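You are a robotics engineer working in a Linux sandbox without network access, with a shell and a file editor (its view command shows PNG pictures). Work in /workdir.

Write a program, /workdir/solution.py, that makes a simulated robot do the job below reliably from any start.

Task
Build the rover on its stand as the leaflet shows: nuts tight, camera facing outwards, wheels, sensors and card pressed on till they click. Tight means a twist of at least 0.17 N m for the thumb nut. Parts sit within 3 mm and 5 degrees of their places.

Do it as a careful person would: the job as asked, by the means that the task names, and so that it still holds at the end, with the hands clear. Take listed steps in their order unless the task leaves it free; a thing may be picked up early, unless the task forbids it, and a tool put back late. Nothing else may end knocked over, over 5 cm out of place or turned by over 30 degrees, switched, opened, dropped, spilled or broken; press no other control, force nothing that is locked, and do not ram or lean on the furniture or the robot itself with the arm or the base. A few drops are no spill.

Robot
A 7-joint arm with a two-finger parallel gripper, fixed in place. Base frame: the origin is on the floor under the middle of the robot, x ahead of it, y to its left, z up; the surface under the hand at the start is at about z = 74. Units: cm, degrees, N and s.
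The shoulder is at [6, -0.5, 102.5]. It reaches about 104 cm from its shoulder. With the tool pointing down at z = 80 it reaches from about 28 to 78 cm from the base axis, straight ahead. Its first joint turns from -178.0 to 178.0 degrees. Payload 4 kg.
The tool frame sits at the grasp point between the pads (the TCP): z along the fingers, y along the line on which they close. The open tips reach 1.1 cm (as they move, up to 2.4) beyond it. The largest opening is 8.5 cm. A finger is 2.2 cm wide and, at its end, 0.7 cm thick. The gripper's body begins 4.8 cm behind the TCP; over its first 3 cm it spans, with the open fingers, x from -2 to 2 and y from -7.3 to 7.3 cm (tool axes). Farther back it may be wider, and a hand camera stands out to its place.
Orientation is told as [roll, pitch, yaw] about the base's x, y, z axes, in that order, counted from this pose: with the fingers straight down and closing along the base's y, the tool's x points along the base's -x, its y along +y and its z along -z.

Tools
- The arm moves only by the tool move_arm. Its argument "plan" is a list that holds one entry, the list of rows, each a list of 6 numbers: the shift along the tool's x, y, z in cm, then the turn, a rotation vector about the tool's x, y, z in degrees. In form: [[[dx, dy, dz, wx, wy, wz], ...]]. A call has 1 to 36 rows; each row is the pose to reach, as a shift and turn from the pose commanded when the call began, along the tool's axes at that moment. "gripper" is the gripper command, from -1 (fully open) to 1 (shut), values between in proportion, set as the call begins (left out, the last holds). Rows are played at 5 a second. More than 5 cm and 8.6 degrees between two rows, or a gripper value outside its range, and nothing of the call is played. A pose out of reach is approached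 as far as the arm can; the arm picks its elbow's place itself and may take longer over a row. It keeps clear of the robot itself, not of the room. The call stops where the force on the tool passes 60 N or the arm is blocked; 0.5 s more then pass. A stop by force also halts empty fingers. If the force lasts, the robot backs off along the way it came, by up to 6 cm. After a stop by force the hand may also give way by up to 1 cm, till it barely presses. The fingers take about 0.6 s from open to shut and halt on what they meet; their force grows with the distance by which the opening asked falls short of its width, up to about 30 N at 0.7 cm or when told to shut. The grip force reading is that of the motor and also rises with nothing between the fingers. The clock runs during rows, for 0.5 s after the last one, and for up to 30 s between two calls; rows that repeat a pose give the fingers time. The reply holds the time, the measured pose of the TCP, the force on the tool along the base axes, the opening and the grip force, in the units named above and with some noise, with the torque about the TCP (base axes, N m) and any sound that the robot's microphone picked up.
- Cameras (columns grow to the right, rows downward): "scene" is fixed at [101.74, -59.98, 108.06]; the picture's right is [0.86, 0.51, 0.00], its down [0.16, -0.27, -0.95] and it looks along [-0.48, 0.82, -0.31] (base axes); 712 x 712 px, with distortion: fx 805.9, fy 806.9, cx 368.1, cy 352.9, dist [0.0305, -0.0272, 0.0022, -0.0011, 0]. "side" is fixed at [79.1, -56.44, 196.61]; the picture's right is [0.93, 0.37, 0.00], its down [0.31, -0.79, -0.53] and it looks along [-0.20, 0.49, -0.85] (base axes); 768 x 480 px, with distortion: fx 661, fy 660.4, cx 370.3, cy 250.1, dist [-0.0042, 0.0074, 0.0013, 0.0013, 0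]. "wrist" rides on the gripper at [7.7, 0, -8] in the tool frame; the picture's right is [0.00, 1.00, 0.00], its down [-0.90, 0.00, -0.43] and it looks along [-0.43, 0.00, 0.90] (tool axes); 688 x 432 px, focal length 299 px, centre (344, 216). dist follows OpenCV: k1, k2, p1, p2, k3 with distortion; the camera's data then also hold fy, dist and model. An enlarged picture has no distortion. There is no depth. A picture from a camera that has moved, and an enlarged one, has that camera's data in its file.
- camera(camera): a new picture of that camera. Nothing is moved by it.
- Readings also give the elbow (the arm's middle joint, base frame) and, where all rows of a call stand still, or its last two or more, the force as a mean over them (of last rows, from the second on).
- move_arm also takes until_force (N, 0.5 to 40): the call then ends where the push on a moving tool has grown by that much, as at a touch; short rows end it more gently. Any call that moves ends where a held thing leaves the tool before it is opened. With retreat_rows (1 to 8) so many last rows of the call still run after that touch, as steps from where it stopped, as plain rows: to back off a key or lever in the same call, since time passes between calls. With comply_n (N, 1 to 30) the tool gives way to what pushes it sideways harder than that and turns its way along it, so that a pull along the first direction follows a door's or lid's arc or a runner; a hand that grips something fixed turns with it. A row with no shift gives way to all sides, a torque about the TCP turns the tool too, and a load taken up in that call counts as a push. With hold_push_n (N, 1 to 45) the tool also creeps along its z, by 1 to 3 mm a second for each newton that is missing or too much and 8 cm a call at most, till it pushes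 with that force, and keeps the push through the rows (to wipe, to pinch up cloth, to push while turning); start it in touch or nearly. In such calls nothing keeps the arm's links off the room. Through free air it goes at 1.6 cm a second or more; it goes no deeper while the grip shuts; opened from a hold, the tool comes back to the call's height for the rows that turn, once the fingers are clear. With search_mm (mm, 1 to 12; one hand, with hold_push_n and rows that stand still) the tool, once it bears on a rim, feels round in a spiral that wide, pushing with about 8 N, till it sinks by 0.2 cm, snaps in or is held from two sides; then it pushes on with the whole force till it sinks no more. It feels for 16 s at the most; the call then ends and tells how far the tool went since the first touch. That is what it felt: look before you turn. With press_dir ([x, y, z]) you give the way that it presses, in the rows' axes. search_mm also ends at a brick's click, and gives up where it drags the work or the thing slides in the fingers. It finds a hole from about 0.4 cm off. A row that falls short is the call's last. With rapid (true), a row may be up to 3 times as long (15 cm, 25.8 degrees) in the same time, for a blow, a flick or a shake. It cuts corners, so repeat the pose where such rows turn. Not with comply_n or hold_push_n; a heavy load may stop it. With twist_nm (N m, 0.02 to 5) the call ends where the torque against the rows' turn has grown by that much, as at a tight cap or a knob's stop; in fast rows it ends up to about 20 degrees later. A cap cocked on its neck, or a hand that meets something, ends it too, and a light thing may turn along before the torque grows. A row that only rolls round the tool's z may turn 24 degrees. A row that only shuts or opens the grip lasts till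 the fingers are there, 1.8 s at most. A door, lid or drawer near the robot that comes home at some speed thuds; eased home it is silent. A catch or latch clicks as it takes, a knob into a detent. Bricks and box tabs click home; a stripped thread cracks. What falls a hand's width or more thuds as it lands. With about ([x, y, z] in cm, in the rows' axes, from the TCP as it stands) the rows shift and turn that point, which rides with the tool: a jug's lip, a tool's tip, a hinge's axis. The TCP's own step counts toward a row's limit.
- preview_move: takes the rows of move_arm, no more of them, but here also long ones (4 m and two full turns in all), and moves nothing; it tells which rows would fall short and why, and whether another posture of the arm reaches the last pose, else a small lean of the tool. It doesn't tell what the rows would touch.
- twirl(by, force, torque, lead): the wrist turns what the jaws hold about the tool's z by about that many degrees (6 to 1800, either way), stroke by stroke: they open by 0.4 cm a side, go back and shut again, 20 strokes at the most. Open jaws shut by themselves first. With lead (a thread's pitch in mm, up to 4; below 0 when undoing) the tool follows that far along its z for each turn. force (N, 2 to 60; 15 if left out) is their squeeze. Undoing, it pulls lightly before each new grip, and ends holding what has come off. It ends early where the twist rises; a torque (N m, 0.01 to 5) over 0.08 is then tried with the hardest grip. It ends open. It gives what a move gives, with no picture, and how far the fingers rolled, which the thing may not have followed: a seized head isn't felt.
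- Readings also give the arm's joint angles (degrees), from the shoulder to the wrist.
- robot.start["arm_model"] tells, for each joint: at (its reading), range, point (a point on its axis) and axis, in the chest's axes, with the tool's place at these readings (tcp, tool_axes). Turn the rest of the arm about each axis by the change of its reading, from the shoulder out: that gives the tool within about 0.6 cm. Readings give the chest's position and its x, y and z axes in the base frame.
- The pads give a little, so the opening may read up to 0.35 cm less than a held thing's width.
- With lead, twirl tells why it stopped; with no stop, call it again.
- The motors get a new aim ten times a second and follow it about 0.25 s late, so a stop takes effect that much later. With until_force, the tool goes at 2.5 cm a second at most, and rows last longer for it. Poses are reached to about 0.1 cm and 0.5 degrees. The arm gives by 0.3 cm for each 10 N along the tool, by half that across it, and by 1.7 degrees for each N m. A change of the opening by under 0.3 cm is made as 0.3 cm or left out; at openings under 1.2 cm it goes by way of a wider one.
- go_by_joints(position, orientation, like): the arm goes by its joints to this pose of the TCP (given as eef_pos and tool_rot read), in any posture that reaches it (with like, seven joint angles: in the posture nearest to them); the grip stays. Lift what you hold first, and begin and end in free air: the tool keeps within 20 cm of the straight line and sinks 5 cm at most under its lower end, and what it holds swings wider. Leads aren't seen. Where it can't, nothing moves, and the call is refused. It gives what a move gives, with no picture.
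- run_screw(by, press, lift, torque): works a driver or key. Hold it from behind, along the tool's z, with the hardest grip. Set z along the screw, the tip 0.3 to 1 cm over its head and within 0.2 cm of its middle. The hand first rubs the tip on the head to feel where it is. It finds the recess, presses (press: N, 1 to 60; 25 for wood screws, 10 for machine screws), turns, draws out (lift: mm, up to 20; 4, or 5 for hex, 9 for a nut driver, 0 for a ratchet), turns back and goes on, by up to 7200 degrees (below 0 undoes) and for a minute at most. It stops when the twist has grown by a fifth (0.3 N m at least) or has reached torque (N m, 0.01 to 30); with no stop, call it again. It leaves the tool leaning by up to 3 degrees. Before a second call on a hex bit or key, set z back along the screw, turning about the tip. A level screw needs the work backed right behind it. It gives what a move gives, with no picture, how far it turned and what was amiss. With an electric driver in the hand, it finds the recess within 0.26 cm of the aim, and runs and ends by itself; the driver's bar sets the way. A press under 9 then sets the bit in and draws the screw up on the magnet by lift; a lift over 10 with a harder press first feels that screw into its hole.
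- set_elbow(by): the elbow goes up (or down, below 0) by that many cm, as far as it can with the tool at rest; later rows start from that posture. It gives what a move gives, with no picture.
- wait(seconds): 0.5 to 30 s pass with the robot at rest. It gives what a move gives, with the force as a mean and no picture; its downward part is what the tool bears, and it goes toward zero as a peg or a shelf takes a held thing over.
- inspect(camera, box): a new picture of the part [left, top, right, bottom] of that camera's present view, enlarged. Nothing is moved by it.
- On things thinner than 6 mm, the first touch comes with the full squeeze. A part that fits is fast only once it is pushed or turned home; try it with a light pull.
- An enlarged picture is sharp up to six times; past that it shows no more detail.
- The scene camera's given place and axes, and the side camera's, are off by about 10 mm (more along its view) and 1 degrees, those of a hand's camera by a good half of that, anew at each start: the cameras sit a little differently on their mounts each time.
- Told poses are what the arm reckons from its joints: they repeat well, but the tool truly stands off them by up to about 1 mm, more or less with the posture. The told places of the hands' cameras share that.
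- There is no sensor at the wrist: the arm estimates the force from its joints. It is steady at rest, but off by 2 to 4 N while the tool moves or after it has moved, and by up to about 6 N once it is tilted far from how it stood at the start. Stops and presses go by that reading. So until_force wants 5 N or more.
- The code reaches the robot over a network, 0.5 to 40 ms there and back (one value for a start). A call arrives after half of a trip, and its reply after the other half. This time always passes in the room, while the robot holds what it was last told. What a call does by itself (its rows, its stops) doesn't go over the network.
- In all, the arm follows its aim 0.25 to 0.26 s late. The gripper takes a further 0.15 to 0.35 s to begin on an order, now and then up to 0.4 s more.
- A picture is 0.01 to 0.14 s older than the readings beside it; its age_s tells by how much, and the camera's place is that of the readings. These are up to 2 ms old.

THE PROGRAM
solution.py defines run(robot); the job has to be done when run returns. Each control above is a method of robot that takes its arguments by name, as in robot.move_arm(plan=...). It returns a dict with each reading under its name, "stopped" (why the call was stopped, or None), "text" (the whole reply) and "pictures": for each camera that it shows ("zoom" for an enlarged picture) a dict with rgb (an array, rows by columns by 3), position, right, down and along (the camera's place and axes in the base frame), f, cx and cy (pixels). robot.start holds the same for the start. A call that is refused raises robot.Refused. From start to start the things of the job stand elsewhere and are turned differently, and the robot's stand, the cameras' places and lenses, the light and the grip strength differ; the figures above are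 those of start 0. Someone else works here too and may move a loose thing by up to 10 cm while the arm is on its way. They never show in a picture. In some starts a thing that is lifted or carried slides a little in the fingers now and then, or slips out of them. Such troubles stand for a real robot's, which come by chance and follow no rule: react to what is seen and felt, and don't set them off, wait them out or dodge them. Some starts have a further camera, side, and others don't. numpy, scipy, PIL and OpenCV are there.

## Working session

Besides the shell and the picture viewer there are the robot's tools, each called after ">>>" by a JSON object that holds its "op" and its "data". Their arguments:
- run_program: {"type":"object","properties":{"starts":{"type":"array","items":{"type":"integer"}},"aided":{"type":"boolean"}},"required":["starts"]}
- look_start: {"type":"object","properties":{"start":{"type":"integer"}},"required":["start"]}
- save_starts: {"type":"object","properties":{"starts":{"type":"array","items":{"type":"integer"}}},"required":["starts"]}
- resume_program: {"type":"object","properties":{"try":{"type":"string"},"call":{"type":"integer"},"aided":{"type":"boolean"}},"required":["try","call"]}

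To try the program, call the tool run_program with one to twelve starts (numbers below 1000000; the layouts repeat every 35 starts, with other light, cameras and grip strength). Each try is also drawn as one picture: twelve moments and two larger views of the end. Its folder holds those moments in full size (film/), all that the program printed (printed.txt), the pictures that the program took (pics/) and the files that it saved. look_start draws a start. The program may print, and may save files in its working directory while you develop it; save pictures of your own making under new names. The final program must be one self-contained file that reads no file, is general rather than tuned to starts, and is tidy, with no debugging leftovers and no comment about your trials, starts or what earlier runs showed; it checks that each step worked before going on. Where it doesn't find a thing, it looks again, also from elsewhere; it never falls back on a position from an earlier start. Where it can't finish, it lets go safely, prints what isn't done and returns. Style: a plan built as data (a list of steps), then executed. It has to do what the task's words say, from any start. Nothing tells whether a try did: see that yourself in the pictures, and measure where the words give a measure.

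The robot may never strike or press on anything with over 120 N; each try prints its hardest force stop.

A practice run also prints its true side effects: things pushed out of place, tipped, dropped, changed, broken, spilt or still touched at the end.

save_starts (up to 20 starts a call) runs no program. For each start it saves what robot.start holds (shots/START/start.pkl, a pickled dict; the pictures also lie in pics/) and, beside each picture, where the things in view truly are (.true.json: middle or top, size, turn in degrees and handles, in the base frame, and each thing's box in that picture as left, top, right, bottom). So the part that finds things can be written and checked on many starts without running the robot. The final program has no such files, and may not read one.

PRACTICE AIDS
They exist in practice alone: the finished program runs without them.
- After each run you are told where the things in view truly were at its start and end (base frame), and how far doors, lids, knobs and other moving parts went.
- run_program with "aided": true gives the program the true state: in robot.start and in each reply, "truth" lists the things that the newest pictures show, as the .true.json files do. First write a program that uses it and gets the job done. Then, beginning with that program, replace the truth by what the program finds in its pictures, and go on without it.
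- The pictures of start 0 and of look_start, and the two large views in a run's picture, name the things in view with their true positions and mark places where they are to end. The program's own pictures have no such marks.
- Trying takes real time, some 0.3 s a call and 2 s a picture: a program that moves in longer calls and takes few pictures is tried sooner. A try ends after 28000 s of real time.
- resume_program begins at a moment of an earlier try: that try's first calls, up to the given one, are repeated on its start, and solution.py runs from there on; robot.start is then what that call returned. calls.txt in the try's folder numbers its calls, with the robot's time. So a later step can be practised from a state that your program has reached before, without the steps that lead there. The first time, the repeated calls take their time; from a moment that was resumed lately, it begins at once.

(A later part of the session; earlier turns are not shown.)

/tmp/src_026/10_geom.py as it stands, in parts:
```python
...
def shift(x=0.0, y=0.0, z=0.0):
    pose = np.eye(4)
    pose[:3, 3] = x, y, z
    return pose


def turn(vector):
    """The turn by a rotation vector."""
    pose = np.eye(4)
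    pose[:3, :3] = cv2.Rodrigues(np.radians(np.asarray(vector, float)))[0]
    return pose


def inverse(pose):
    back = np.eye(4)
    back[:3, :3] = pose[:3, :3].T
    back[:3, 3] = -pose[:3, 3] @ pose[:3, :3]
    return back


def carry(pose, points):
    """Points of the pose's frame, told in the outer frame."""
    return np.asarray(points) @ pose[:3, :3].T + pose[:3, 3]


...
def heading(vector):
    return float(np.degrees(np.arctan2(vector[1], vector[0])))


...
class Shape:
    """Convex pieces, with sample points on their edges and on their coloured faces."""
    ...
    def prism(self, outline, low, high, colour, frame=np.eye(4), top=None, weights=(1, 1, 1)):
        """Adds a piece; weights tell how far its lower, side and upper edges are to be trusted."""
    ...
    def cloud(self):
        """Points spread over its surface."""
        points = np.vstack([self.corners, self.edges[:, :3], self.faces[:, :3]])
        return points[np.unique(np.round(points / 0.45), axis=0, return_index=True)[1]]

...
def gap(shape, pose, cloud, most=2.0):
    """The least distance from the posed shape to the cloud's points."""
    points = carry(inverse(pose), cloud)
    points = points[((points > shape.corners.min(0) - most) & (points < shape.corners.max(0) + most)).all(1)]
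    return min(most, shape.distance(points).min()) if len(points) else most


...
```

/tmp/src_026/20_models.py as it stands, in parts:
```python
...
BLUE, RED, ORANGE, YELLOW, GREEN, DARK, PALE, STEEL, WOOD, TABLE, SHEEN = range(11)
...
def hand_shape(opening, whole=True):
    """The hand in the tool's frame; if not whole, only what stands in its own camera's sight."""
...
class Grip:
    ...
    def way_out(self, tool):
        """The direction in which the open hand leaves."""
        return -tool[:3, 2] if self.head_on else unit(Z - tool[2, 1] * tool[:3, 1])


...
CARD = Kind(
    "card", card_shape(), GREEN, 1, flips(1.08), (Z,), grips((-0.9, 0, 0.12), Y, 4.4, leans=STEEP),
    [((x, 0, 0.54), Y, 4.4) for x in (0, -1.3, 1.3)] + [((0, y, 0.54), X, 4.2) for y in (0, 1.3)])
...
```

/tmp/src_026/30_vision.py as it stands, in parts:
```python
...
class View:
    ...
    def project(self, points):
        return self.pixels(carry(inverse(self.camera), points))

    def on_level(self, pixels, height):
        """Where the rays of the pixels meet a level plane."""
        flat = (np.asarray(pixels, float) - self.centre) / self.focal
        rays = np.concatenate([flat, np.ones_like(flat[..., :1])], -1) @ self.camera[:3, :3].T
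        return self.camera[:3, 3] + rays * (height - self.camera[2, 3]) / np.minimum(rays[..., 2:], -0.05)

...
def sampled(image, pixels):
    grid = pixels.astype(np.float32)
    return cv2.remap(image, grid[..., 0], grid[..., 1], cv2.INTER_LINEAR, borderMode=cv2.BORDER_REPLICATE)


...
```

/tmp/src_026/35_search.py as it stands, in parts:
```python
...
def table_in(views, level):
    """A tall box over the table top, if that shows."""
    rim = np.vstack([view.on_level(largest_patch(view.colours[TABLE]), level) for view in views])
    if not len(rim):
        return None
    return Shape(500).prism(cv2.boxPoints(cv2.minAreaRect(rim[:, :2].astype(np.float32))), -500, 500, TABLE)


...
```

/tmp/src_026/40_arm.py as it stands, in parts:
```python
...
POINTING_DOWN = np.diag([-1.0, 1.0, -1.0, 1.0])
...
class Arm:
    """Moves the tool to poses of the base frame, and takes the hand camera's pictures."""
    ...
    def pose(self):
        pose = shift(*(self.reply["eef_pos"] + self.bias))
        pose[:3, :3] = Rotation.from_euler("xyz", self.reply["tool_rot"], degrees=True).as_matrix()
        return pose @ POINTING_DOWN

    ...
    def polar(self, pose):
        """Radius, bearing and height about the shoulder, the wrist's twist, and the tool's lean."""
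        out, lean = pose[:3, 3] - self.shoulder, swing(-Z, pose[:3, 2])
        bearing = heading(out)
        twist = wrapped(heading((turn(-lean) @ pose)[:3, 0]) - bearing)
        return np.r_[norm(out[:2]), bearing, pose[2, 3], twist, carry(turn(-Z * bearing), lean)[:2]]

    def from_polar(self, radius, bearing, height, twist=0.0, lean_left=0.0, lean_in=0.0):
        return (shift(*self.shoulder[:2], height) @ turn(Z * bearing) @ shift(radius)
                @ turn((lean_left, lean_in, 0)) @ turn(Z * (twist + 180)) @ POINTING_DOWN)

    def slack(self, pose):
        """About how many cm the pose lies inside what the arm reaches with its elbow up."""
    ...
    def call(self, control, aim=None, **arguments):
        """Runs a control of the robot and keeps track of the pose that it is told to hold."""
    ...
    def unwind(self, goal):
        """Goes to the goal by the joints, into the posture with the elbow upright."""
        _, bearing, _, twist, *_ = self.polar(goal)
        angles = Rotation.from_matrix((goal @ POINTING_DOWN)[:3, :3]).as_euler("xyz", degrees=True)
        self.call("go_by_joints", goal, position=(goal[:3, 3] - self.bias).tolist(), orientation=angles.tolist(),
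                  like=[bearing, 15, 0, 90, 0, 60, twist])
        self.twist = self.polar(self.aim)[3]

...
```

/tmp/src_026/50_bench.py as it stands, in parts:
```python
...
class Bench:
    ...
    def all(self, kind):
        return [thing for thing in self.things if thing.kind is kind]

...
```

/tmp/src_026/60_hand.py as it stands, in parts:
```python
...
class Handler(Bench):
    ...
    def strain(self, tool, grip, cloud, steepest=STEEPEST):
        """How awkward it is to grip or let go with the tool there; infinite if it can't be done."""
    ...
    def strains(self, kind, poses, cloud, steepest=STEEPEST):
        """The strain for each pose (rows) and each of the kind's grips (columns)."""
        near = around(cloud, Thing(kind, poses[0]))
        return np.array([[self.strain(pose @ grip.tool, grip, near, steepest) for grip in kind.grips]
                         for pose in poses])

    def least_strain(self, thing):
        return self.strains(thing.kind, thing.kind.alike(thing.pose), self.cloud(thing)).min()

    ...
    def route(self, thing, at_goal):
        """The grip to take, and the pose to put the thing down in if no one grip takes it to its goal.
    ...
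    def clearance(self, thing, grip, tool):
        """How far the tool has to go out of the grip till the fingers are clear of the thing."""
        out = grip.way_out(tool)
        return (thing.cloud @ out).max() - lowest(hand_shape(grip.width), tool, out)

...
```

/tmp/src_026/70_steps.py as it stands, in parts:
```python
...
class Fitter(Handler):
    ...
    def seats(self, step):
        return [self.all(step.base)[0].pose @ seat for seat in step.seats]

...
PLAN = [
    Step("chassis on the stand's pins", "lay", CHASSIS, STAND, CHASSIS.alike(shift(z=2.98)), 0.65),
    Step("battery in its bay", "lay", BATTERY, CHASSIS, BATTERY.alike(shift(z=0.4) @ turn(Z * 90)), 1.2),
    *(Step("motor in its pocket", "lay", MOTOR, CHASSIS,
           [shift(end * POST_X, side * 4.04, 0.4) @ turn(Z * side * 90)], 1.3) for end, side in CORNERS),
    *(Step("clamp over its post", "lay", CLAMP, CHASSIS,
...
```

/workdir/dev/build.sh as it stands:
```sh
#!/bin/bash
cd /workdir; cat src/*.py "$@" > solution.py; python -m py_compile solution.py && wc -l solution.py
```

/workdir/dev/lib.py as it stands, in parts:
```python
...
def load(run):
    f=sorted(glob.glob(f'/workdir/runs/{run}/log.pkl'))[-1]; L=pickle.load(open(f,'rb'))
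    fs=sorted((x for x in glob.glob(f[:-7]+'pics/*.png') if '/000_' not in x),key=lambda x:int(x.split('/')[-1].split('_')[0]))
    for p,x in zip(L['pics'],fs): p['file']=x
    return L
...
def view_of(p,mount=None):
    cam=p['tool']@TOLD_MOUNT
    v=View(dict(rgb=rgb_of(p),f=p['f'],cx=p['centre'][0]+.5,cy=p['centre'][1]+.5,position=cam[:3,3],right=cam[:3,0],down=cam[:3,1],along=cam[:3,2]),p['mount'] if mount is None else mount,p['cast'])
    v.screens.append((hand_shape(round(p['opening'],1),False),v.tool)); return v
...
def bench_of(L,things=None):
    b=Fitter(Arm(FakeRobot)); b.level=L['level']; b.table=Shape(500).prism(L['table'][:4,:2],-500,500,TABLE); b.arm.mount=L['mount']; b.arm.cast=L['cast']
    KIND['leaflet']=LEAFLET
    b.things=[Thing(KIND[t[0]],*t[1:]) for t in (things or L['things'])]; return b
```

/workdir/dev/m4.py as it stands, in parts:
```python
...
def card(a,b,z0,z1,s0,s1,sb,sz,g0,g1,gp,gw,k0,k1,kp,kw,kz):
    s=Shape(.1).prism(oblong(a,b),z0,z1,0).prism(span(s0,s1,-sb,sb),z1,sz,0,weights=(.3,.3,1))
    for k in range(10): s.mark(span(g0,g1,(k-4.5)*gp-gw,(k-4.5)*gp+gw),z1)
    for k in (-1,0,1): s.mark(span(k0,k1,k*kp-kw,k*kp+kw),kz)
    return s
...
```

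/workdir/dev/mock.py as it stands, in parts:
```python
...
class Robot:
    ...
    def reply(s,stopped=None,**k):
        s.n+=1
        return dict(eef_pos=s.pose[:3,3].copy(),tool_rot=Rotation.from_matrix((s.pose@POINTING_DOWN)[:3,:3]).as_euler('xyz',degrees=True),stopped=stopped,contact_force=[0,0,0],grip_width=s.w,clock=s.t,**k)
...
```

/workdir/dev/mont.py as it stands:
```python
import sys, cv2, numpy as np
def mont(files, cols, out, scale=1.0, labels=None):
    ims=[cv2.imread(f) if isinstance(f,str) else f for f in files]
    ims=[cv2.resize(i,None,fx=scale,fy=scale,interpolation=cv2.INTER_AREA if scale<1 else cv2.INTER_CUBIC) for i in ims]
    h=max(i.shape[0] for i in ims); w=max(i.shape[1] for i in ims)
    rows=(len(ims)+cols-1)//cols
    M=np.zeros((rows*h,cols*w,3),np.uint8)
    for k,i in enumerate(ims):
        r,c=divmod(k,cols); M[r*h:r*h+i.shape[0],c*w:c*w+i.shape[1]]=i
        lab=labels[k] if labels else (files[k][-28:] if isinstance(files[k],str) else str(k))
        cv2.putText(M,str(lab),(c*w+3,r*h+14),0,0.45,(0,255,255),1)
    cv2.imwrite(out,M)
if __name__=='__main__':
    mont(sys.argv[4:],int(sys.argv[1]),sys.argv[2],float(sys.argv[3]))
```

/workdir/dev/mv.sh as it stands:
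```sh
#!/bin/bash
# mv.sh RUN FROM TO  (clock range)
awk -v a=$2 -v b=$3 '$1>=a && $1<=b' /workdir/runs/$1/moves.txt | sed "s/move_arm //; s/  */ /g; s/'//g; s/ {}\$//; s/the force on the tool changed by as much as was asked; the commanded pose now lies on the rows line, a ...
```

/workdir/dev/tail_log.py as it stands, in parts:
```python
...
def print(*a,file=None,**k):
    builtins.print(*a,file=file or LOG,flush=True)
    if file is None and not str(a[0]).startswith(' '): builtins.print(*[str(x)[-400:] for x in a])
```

View /tmp/a.png

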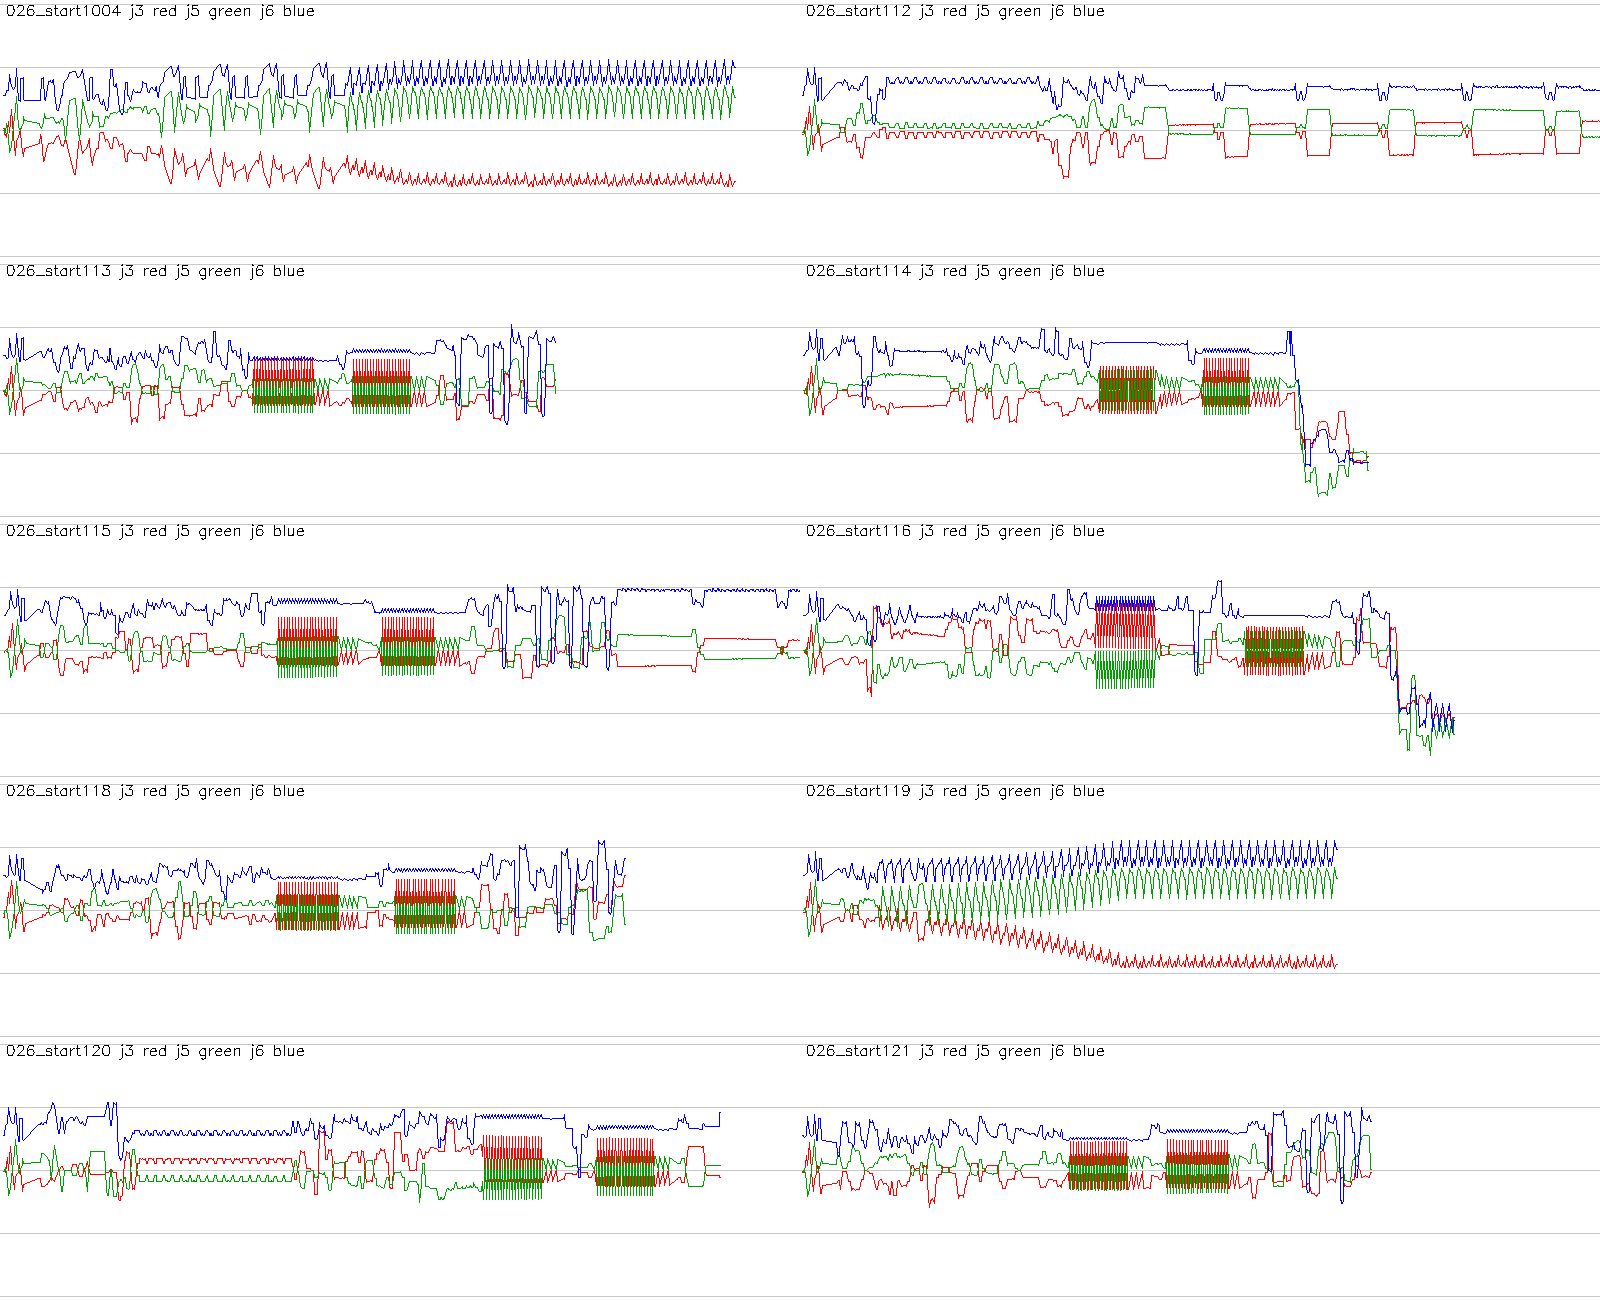

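```bash
cd /workdir; cat > /tmp/tail_t.py <<'E'

def run(robot):
    arm=Arm(robot)
    def say(t): print(t,arm.reply['clock'],np.round(arm.reply['joint angles']).tolist(),np.round(arm.polar(arm.pose)).tolist(),arm.reply['stopped'])
    b=20
    arm.unwind(arm.from_polar(42,b,118,0,0,-38)); say('overview')
    for like,tw,h,r in (([b+40,40,-70,90,-130,-90,156],0,104,55),([b+50,40,-100,90,-110,-110,170],30,100,60),([b,20,0,90,170,-70,0],170,104,50),([b,20,60,90,130,-80,-100],60,96,65)):
        g=arm.from_polar(r,b,h,tw)
        try:
            arm.call('go_by_joints',g,position=g[:3,3].tolist(),orientation=Rotation.from_matrix((g@POINTING_DOWN)[:3,:3]).as_euler('xyz',degrees=True).tolist(),like=like); say('flipped')
        except Trouble as t: print('flip',t); continue
        for goal in ((50,b,106,0,0,0),(42,b,118,0,0,-38),(48,b,106,0,0,-30)):
            try: arm.unwind(arm.from_polar(*goal)); say('unwound'); break
            except Trouble as t: print(goal,t)
E
bash dev/build.sh /tmp/tail_t.py; cat > /tmp/t1.py <<'E'
import sys; sys.path.insert(0,'/workdir/dev')
from lib import *
L=load('026_start120'); b=bench_of(L); card=b.all(CARD)[0]; step=PLAN[14]
at=b.strains(CARD,b.seats(step),b.cloud(card),step.steepest).min(0)
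print(b.least_strain(card))
grip,stop=b.route(card,at); tool=card.pose@grip.tool
print(b.arm.polar(tool),stop, b.strain(tool,grip,b.cloud(card)))
b.arm.reply=dict(b.arm.reply,grip_width=5.2)
goal=shift(*grip.way_out(tool)*(b.clearance(card,grip,tool)+1.4))@tool
for s in (0,1.5,3,5,7,10,13,17,22):
    p=shift(z=s)@goal; print(s,b.arm.slack(p),gap(hand_shape(5.2),p,b.cloud(),3))
# exposure of zoomed pictures
for a,c in ((211,212),(41,42),(15,16),(27,28)):
    va,vc=view_of(L['pics'][a]),view_of(L['pics'][c]); P=vc.on_level(np.array([[60.,60],[620,60],[60,200]]),74)
    print([sampled(cv2.blur(v.rgb,(5,5)),v.project(P)[None])[0].tolist() for v in (va,vc)])
E
python /tmp/t1.py
```

```text
1875 solution.py
3.875866704049654
[ 57.803  26.983  76.538 -27.149  13.689  26.693] [[ 0.707 -0.707  0.    57.396]
 [ 0.707  0.707 -0.    19.567]
 [ 0.     0.     1.    73.966]
 [ 0.     0.     0.     1.   ]] 3.875866704049654
0 0.7257814048935245 0.6667473561016215
1.5 0.5047400879222815 0.7375928388791935
3 -0.058264928626101664 1.045109523039567
5 -0.8988038373489265 1.1657555074628485
7 -1.8683108469263392 2.027379133793231
10 -0.4073351376153198 3
13 -1.0088274125034076 3
17 -1.9908946570227641 3
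22 -3.4964092157915303 3
[[[106, 93, 77], [218, 195, 165], [92, 81, 67]], [[108, 95, 78], [223, 200, 170], [96, 84, 69]]]
[[[191, 172, 148], [213, 190, 162], [213, 192, 165]], [[207, 187, 160], [231, 207, 175], [228, 206, 178]]]
[[[214, 192, 164], [165, 147, 125], [233, 211, 180]], [[226, 202, 173], [176, 157, 133], [247, 223, 191]]]
[[[235, 211, 181], [229, 204, 173], [185, 166, 142]], [[226, 205, 175], [221, 198, 168], [169, 152, 130]]]
```

>>> {"op": "run_program", "data": {"starts": [0]}}

```text
start 0: the program ran to its end; ended at 94 s after 10 calls; force stops 0; side effects: none; picture: runs/027_start0/film.png
truly, at the start (base frame, cm): rover chassis middle [31.7, 33.5, 77.2], turned -69.0 degrees; gear motor middle [44.4, 9.6, 75.1], turned -52.0 degrees; gear motor middle [65.1, -4.5, 75.1], turned -32.0 degrees; gear motor middle [51.0, 3.1, 75.1], turned -41.0 degrees; gear motor middle [65.9, 9.4, 75.1], turned -65.0 degrees; battery pack middle [14.5, 30.8, 75.1], turned 135.0 degrees; motor clamp middle [56.1, 37.2, 74.6], turned -163.0 degrees; deck spacer middle [60.4, 5.3, 74.9], turned -71.0 degrees; motor clamp middle [44.0, 45.9, 74.6], turned 19.0 degrees; deck spacer middle [71.3, -21.7, 74.9], turned -93.0 degrees; rover deck middle [22.9, 55.8, 74.8], turned 170.0 degrees; rover wheel middle [60.3, 17.8, 74.9], turned -136.0 degrees; rover wheel middle [72.1, -0.6, 74.9], turned -45.0 degrees; rover wheel middle [87.1, 1.8, 74.9], turned -168.0 degrees; rover wheel middle [83.9, -10.7, 74.9], turned 77.0 degrees; thumb nut middle [38.4, 21.7, 74.6], turned 150.0 degrees
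truly, at the end (base frame, cm): rover chassis middle [31.7, 33.5, 77.2], turned -69.0 degrees; gear motor middle [44.4, 9.6, 75.1], turned -52.0 degrees; gear motor middle [65.1, -4.5, 75.1], turned -32.0 degrees; gear motor middle [51.0, 3.1, 75.1], turned -41.0 degrees; gear motor middle [65.9, 9.4, 75.1], turned -65.0 degrees; battery pack middle [14.5, 30.8, 75.1], turned 135.0 degrees; motor clamp middle [56.1, 37.2, 74.6], turned -163.0 degrees; deck spacer middle [60.4, 5.3, 74.9], turned -71.0 degrees; motor clamp middle [44.0, 45.9, 74.6], turned 19.0 degrees; deck spacer middle [71.3, -21.7, 74.9], turned -93.0 degrees; rover deck middle [22.9, 55.8, 74.8], turned 170.0 degrees; rover wheel middle [60.3, 17.8, 74.9], turned -136.0 degrees; rover wheel middle [72.1, -0.6, 74.9], turned -45.0 degrees; rover wheel middle [87.1, 1.8, 74.9], turned -168.0 degrees; rover wheel middle [83.9, -10.7, 74.9], turned 77.0 degrees; thumb nut middle [38.4, 21.7, 74.6], turned 150.0 degrees
overview 7.6 [8.0, -12.0, -9.0, 104.0, -5.0, 50.0, 5.0] [42.0, 20.0, 118.0, 0.0, -0.0, -38.0] None
flipped 20.4 [-5.0, 46.0, -62.0, 59.0, -140.0, -94.0, 156.0] [55.0, 20.0, 104.0, 0.0, -0.0, -0.0] None
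unwound 33.6 [19.0, 26.0, -1.0, 70.0, 0.0, 84.0, 0.0] [50.0, 20.0, 106.0, 0.0, 0.0, -0.0] None
flipped 35.8 [19.0, 43.0, -3.0, 51.0, 2.0, 86.0, 29.0] [60.0, 20.0, 100.0, 30.0, 0.0, 0.0] None
unwound 38.2 [20.0, 26.0, 1.0, 69.0, -0.0, 84.0, 0.0] [50.0, 20.0, 106.0, 0.0, -0.0, 0.0] None
flipped 54.4 [30.0, 27.0, 17.0, 73.0, 172.0, -81.0, -4.0] [50.0, 20.0, 104.0, 170.0, -0.0, -0.0] None
(50, 20, 106, 0, 0, 0) go_by_joints was refused: it found no way there; nothing moved
unwound 64.8 [11.0, -12.0, -6.0, 104.0, -3.0, 50.0, 3.0] [42.0, 20.0, 118.0, 0.0, -0.0, -38.0] None
flipped 79.3 [35.0, 58.0, 54.0, 40.0, 136.0, -96.0, -103.0] [65.0, 20.0, 96.0, 60.0, 0.0, 0.0] None
unwound 93.5 [19.0, 26.0, -1.0, 70.0, 0.0, 84.0, -0.0] [50.0, 20.0, 106.0, -0.0, -0.0, -0.0] None
```

```bash
cd /workdir; cat > /tmp/t1.py <<'E'
import sys; sys.path.insert(0,'/workdir/dev')
from lib import *
seen=set(); sh=Arm(FakeRobot).shoulder
for f in sorted(glob.glob('/workdir/runs/*/log.pkl'))[::-1]:
    run=f.split('/')[-2]; n=run.split('start')[1]
    if n in seen: continue
    try: L=load(run)
    except Exception as e: continue
    P=[p for p in L['pics'][:6] if p['tool'][2,3]>116 and 'file' in p]
    if not P or 'table' not in L or len(L['things'])<20: continue
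    seen.add(n)
    vs=[view_of(p,L['mount']) for p in P]
    for v in vs: v.cast=L['cast']
    T=table_in(vs,L['level']); out=[]
    for t in (T,Shape(500).prism(L['table'][:4,:2],-500,500,TABLE)):
        front=max(t.planes[:4],key=lambda p:p[:3]@sh-p[3]); ahead=heading(-front[:3]); edge=front[:3]@sh-front[3]
        F=inverse(shift(*sh)@turn(Z*ahead)); c=carry(F,t.corners)
        out+=[f'ahead {ahead:.0f} x {c[:,0].min():.0f}..{c[:,0].max():.0f} y {c[:,1].min():.0f}..{c[:,1].max():.0f}']
        if t is T: F0=F; e0=edge
    th=L['fits'][0]['things'] if L.get('fits') else L['things']
    Q=carry(F0,np.array([t[1][:3,3] for t in th if t[0]!='leaflet'])); lf=[carry(F0,t[1][:3,3])[:2].round() for t in th if t[0] in('leaflet','stand')]
    print(run,len(vs),' | '.join(out),'things x',(Q[:,0].min()-e0).round(),(Q[:,0].max()-e0).round(),'y',Q[:,1].min().round(),Q[:,1].max().round(),*lf)
E
python /tmp/t1.py
```

```text
026_start121 1 ahead 45 x 24..93 y -71..55 | ahead 45 x 24..93 y -71..55 things x 4.0 38.0 y -58.0 31.0 [45. -8.] [72.  2.]
026_start120 1 ahead 41 x 39..107 y -67..47 | ahead 45 x 39..108 y -70..55 things x 7.0 47.0 y -46.0 32.0 [60. -3.] [88. -5.]
026_start119 1 ahead 45 x 29..98 y -65..54 | ahead 45 x 29..98 y -65..60 things x 6.0 39.0 y -53.0 39.0 [50. -3.] [78.  3.]
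026_start118 2 ahead 45 x 24..93 y -75..50 | ahead 45 x 19..93 y -75..50 things x 3.0 49.0 y -66.0 24.0 [ 44. -13.] [72. -8.]
026_start116 2 ahead 45 x 29..98 y -70..55 | ahead 45 x 29..98 y -70..55 things x 5.0 39.0 y -55.0 29.0 [50. -8.] [ 75. -12.]
026_start115 2 ahead 42 x 33..103 y -73..49 | ahead 45 x 34..103 y -75..50 things x 5.0 40.0 y -56.0 31.0 [ 55. -10.] [ 80. -17.]
026_start114 2 ahead 45 x 34..103 y -70..55 | ahead 45 x 34..103 y -70..55 things x 3.0 38.0 y -56.0 33.0 [55. -8.] [ 80. -18.]
026_start113 2 ahead 45 x 24..93 y -66..59 | ahead 45 x 23..93 y -66..60 things x 4.0 44.0 y -43.0 35.0 [44. -3.] [70.  5.]
026_start112 1 ahead 45 x 39..107 y -60..65 | ahead 46 x 37..106 y -62..64 things x 4.0 41.0 y -50.0 46.0 [59.  2.] [84. -5.]
026_start1004 2 ahead 44 x 34..103 y -60..58 | ahead 43 x 20..103 y -60..67 things x 4.0 39.0 y -45.0 40.0 [55.  3.] [80. -5.]
022_start99 3 ahead 46 x 32..103 y -67..58 | ahead 46 x 32..103 y -67..59 things x 6.0 48.0 y -56.0 40.0 [55. -4.] [83.  3.]
022_start87 2 ahead 44 x 24..93 y -60..61 | ahead 45 x 24..94 y -65..61 things x 5.0 38.0 y -55.0 34.0 [45. -2.] [71. -9.]
022_start75 3 ahead 45 x 24..93 y -71..53 | ahead 45 x 18..93 y -71..56 things x 5.0 42.0 y -54.0 27.0 [44. -8.] [72. -3.]
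022_start70 3 ahead 45 x 24..93 y -75..51 | ahead 45 x 24..93 y -75..50 things x 4.0 38.0 y -62.0 29.0 [ 45. -13.] [ 72. -10.]
022_start47 2 ahead 45 x 29..98 y -76..45 | ahead 45 x 29..98 y -76..50 things x 2.0 45.0 y -65.0 26.0 [ 50. -13.] [74. -4.]
021_start41 1 ahead 45 x 24..93 y -71..55 | ahead 45 x 24..94 y -70..56 things x 5.0 40.0 y -61.0 33.0 [71. -9.] [44. -8.]
021_start40 2 ahead 45 x 24..93 y -61..57 | ahead 45 x 24..94 y -61..60 things x 5.0 64.0 y -54.0 56.0 [73. -3.] [44. -8.]
021_start39 1 ahead 44 x 34..103 y -75..49 | ahead 44 x 34..102 y -74..49 things x 6.0 44.0 y -61.0 33.0 [ 81. -18.] [ 55. -12.]
021_start37 2 ahead 45 x 34..103 y -76..50 | ahead 45 x 34..104 y -75..51 things x 5.0 47.0 y -58.0 32.0 [ 81. -16.] [ 54. -13.]
021_start36 3 ahead 45 x 29..98 y -71..49 | ahead 45 x 30..101 y -72..49 things x 5.0 47.0 y -56.0 28.0 [77. -9.] [50. -8.]
021_start35 1 ahead 45 x 24..93 y -74..50 | ahead 45 x 24..92 y -76..49 things x 4.0 38.0 y -62.0 29.0 [ 71. -11.] [ 45. -12.]
010_start38 2 ahead 45 x 34..103 y -75..50 | ahead 45 x 33..103 y -78..50 things x 4.0 41.0 y -64.0 32.0 [ 82. -13.] [ 55. -13.]Traceback (most recent call last):
  File "/tmp/t1.py", line 12, in <module>
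    vs=[view_of(p,L['mount']) for p in P]
                  ~^^^^^^^^^
KeyError: 'mount'
```

```bash
cd /workdir; bash dev/mv.sh 026_start120 646 652; grep -h "withdraw [a-z]" runs/026_*/log.txt | sed 's/  */ /g' | awk '$0~/ 0\.[012][0-9] \[/' | head -30; grep -n -v "^ " runs/026_start116/log.txt | cut -c1-110; grep -h "left the tool" runs/026_*/moves.txt | cut -c1-60
```

```text
648.7 travel {plan: 12} err [ 0.04 -0.01 -0.02 0.33 -0.25 -0.02] F [1.0, -2.0, 1.9] w 8.51 0.1
649.6 grasp {plan: 1} err [ 0.02 0.02 0.03 0.33 -0.25 -0.11] F [-0.3, -0.1, -0.5] w 8.51 0.1
650.8 grasp {plan: 19, until_force: 6} err [ 0.08 0.04 5.88 0.33 -0.25 -0.11] F [-0.3, -1.1, 1.6] w 8.51 0.2 {stopped: "stopped in row 3: FORCE"}
651.5 grasp {plan: 1} err [-0.11 -0.03 0.04 -0.16 -0.13 -0.11] F [0.0, -0.3, 0.7] w 8.51 0.0
 [379] withdraw chassis p199 0.05 [ 0. 0.23 0. -0. 0. 0.42]
 [380] withdraw motor p199 0.04 [ 0.15 0.06 -0. -0. -0. 1.57]
 [381] withdraw motor p199 0.08 [-0.18 0.71 -0. 0. 0. 0.98]
 [382] withdraw motor p199 0.04 [-0.29 0.4 0. 0. -0. 8.51]
 [383] withdraw motor p199 0.03 [ -0.06 -0.51 -0. 0. 0. -14.3 ]
 [384] withdraw battery p199 0.18 [ 0.18 -0.22 -1.38 22.56 33.99 -3.78]
 [198] withdraw deck p150 0.22 [-0. 0.01 0. -0. -0. 0.51]
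 [200] withdraw wheel p150 0.25 [ 0.07 -0.12 0. 0. -0. -0.61]
 [309] withdraw wheel p210 0.23 [ 0.02 0.25 -0. 0. -0. -2.07]
 [198] withdraw deck p172 0.24 [ 0. -0.05 0. 0. -0. -0.14]
 [332] withdraw thumb nut p223 0.21 [-0.23 -0.31 -0.91 -1.71 -4.94 0. ]
 [169] withdraw deck p151 0.28 [ 0.03 -0.06 0. 0. -0. -0.56]
 [171] withdraw wheel p151 0.29 [-0.02 -0.01 -0. 0. -0. -1.09]
33:battery in its bay: the arm did not arrive: stopped in row 6: the held thing left the tool; the commanded p
38:battery in its bay: the arm did not arrive: stopped in row 9: the held thing left the tool; the commanded p
152:thumb nut tight on its post: the arm did not arrive: stopped in row 1: the held thing left the tool; the c
157:thumb nut tight on its post: the arm did not arrive: stopped in row 2: the held thing left the tool; the c
172:thumb nut tight on its post: the arm did not arrive: stopped in row 4: the held thing left the tool; the c
217:wheel on its shaft: the arm did not arrive: stopped in row 1: the held thing left the tool; the commanded 
227:wheel on its shaft: the arm did not arrive: stopped in row 10: the held thing left the tool; the commanded
231:wheel on its shaft: the arm did not arrive: None
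235:wheel on its shaft: the arm did not arrive: None
239:wheel on its shaft: the arm did not arrive: None
243:wheel on its shaft: the arm did not arrive: None
249:The thumb nut may have left its place.
252:The thumb nut may have left its place.
253:FAILED real 2831 cpu 108 MB 261
1296.3 travel move_arm {'plan': 20} err [-1.6   1.81 -0.14  
213.2 travel move_arm {'plan': 20} err [-25.03  14.3   -4.08
235.7 travel move_arm {'plan': 18} err [-14.57  10.9   -2.22
824.9 travel move_arm {'plan': 2} err [ 0.04  0.   -2.56  0.
845.0 travel move_arm {'plan': 2} err [ 0.02 -0.01  0.02 -0.
941.9 travel move_arm {'plan': 14} err [ 12.63  -9.81  -8.5 
1307.6 travel move_arm {'plan': 20} err [-27.44  24.13 -17.9
1372.0 travel move_arm {'plan': 20} err [-12.4   16.46  -9.9
243.0 travel move_arm {'plan': 20} err [-10.28   7.7   -1.68
1175.5 travel move_arm {'plan': 20} err [27.87  0.74 -9.96  
101.4 travel move_arm {'plan': 20} err [11.36 -2.35 -0.    0
```

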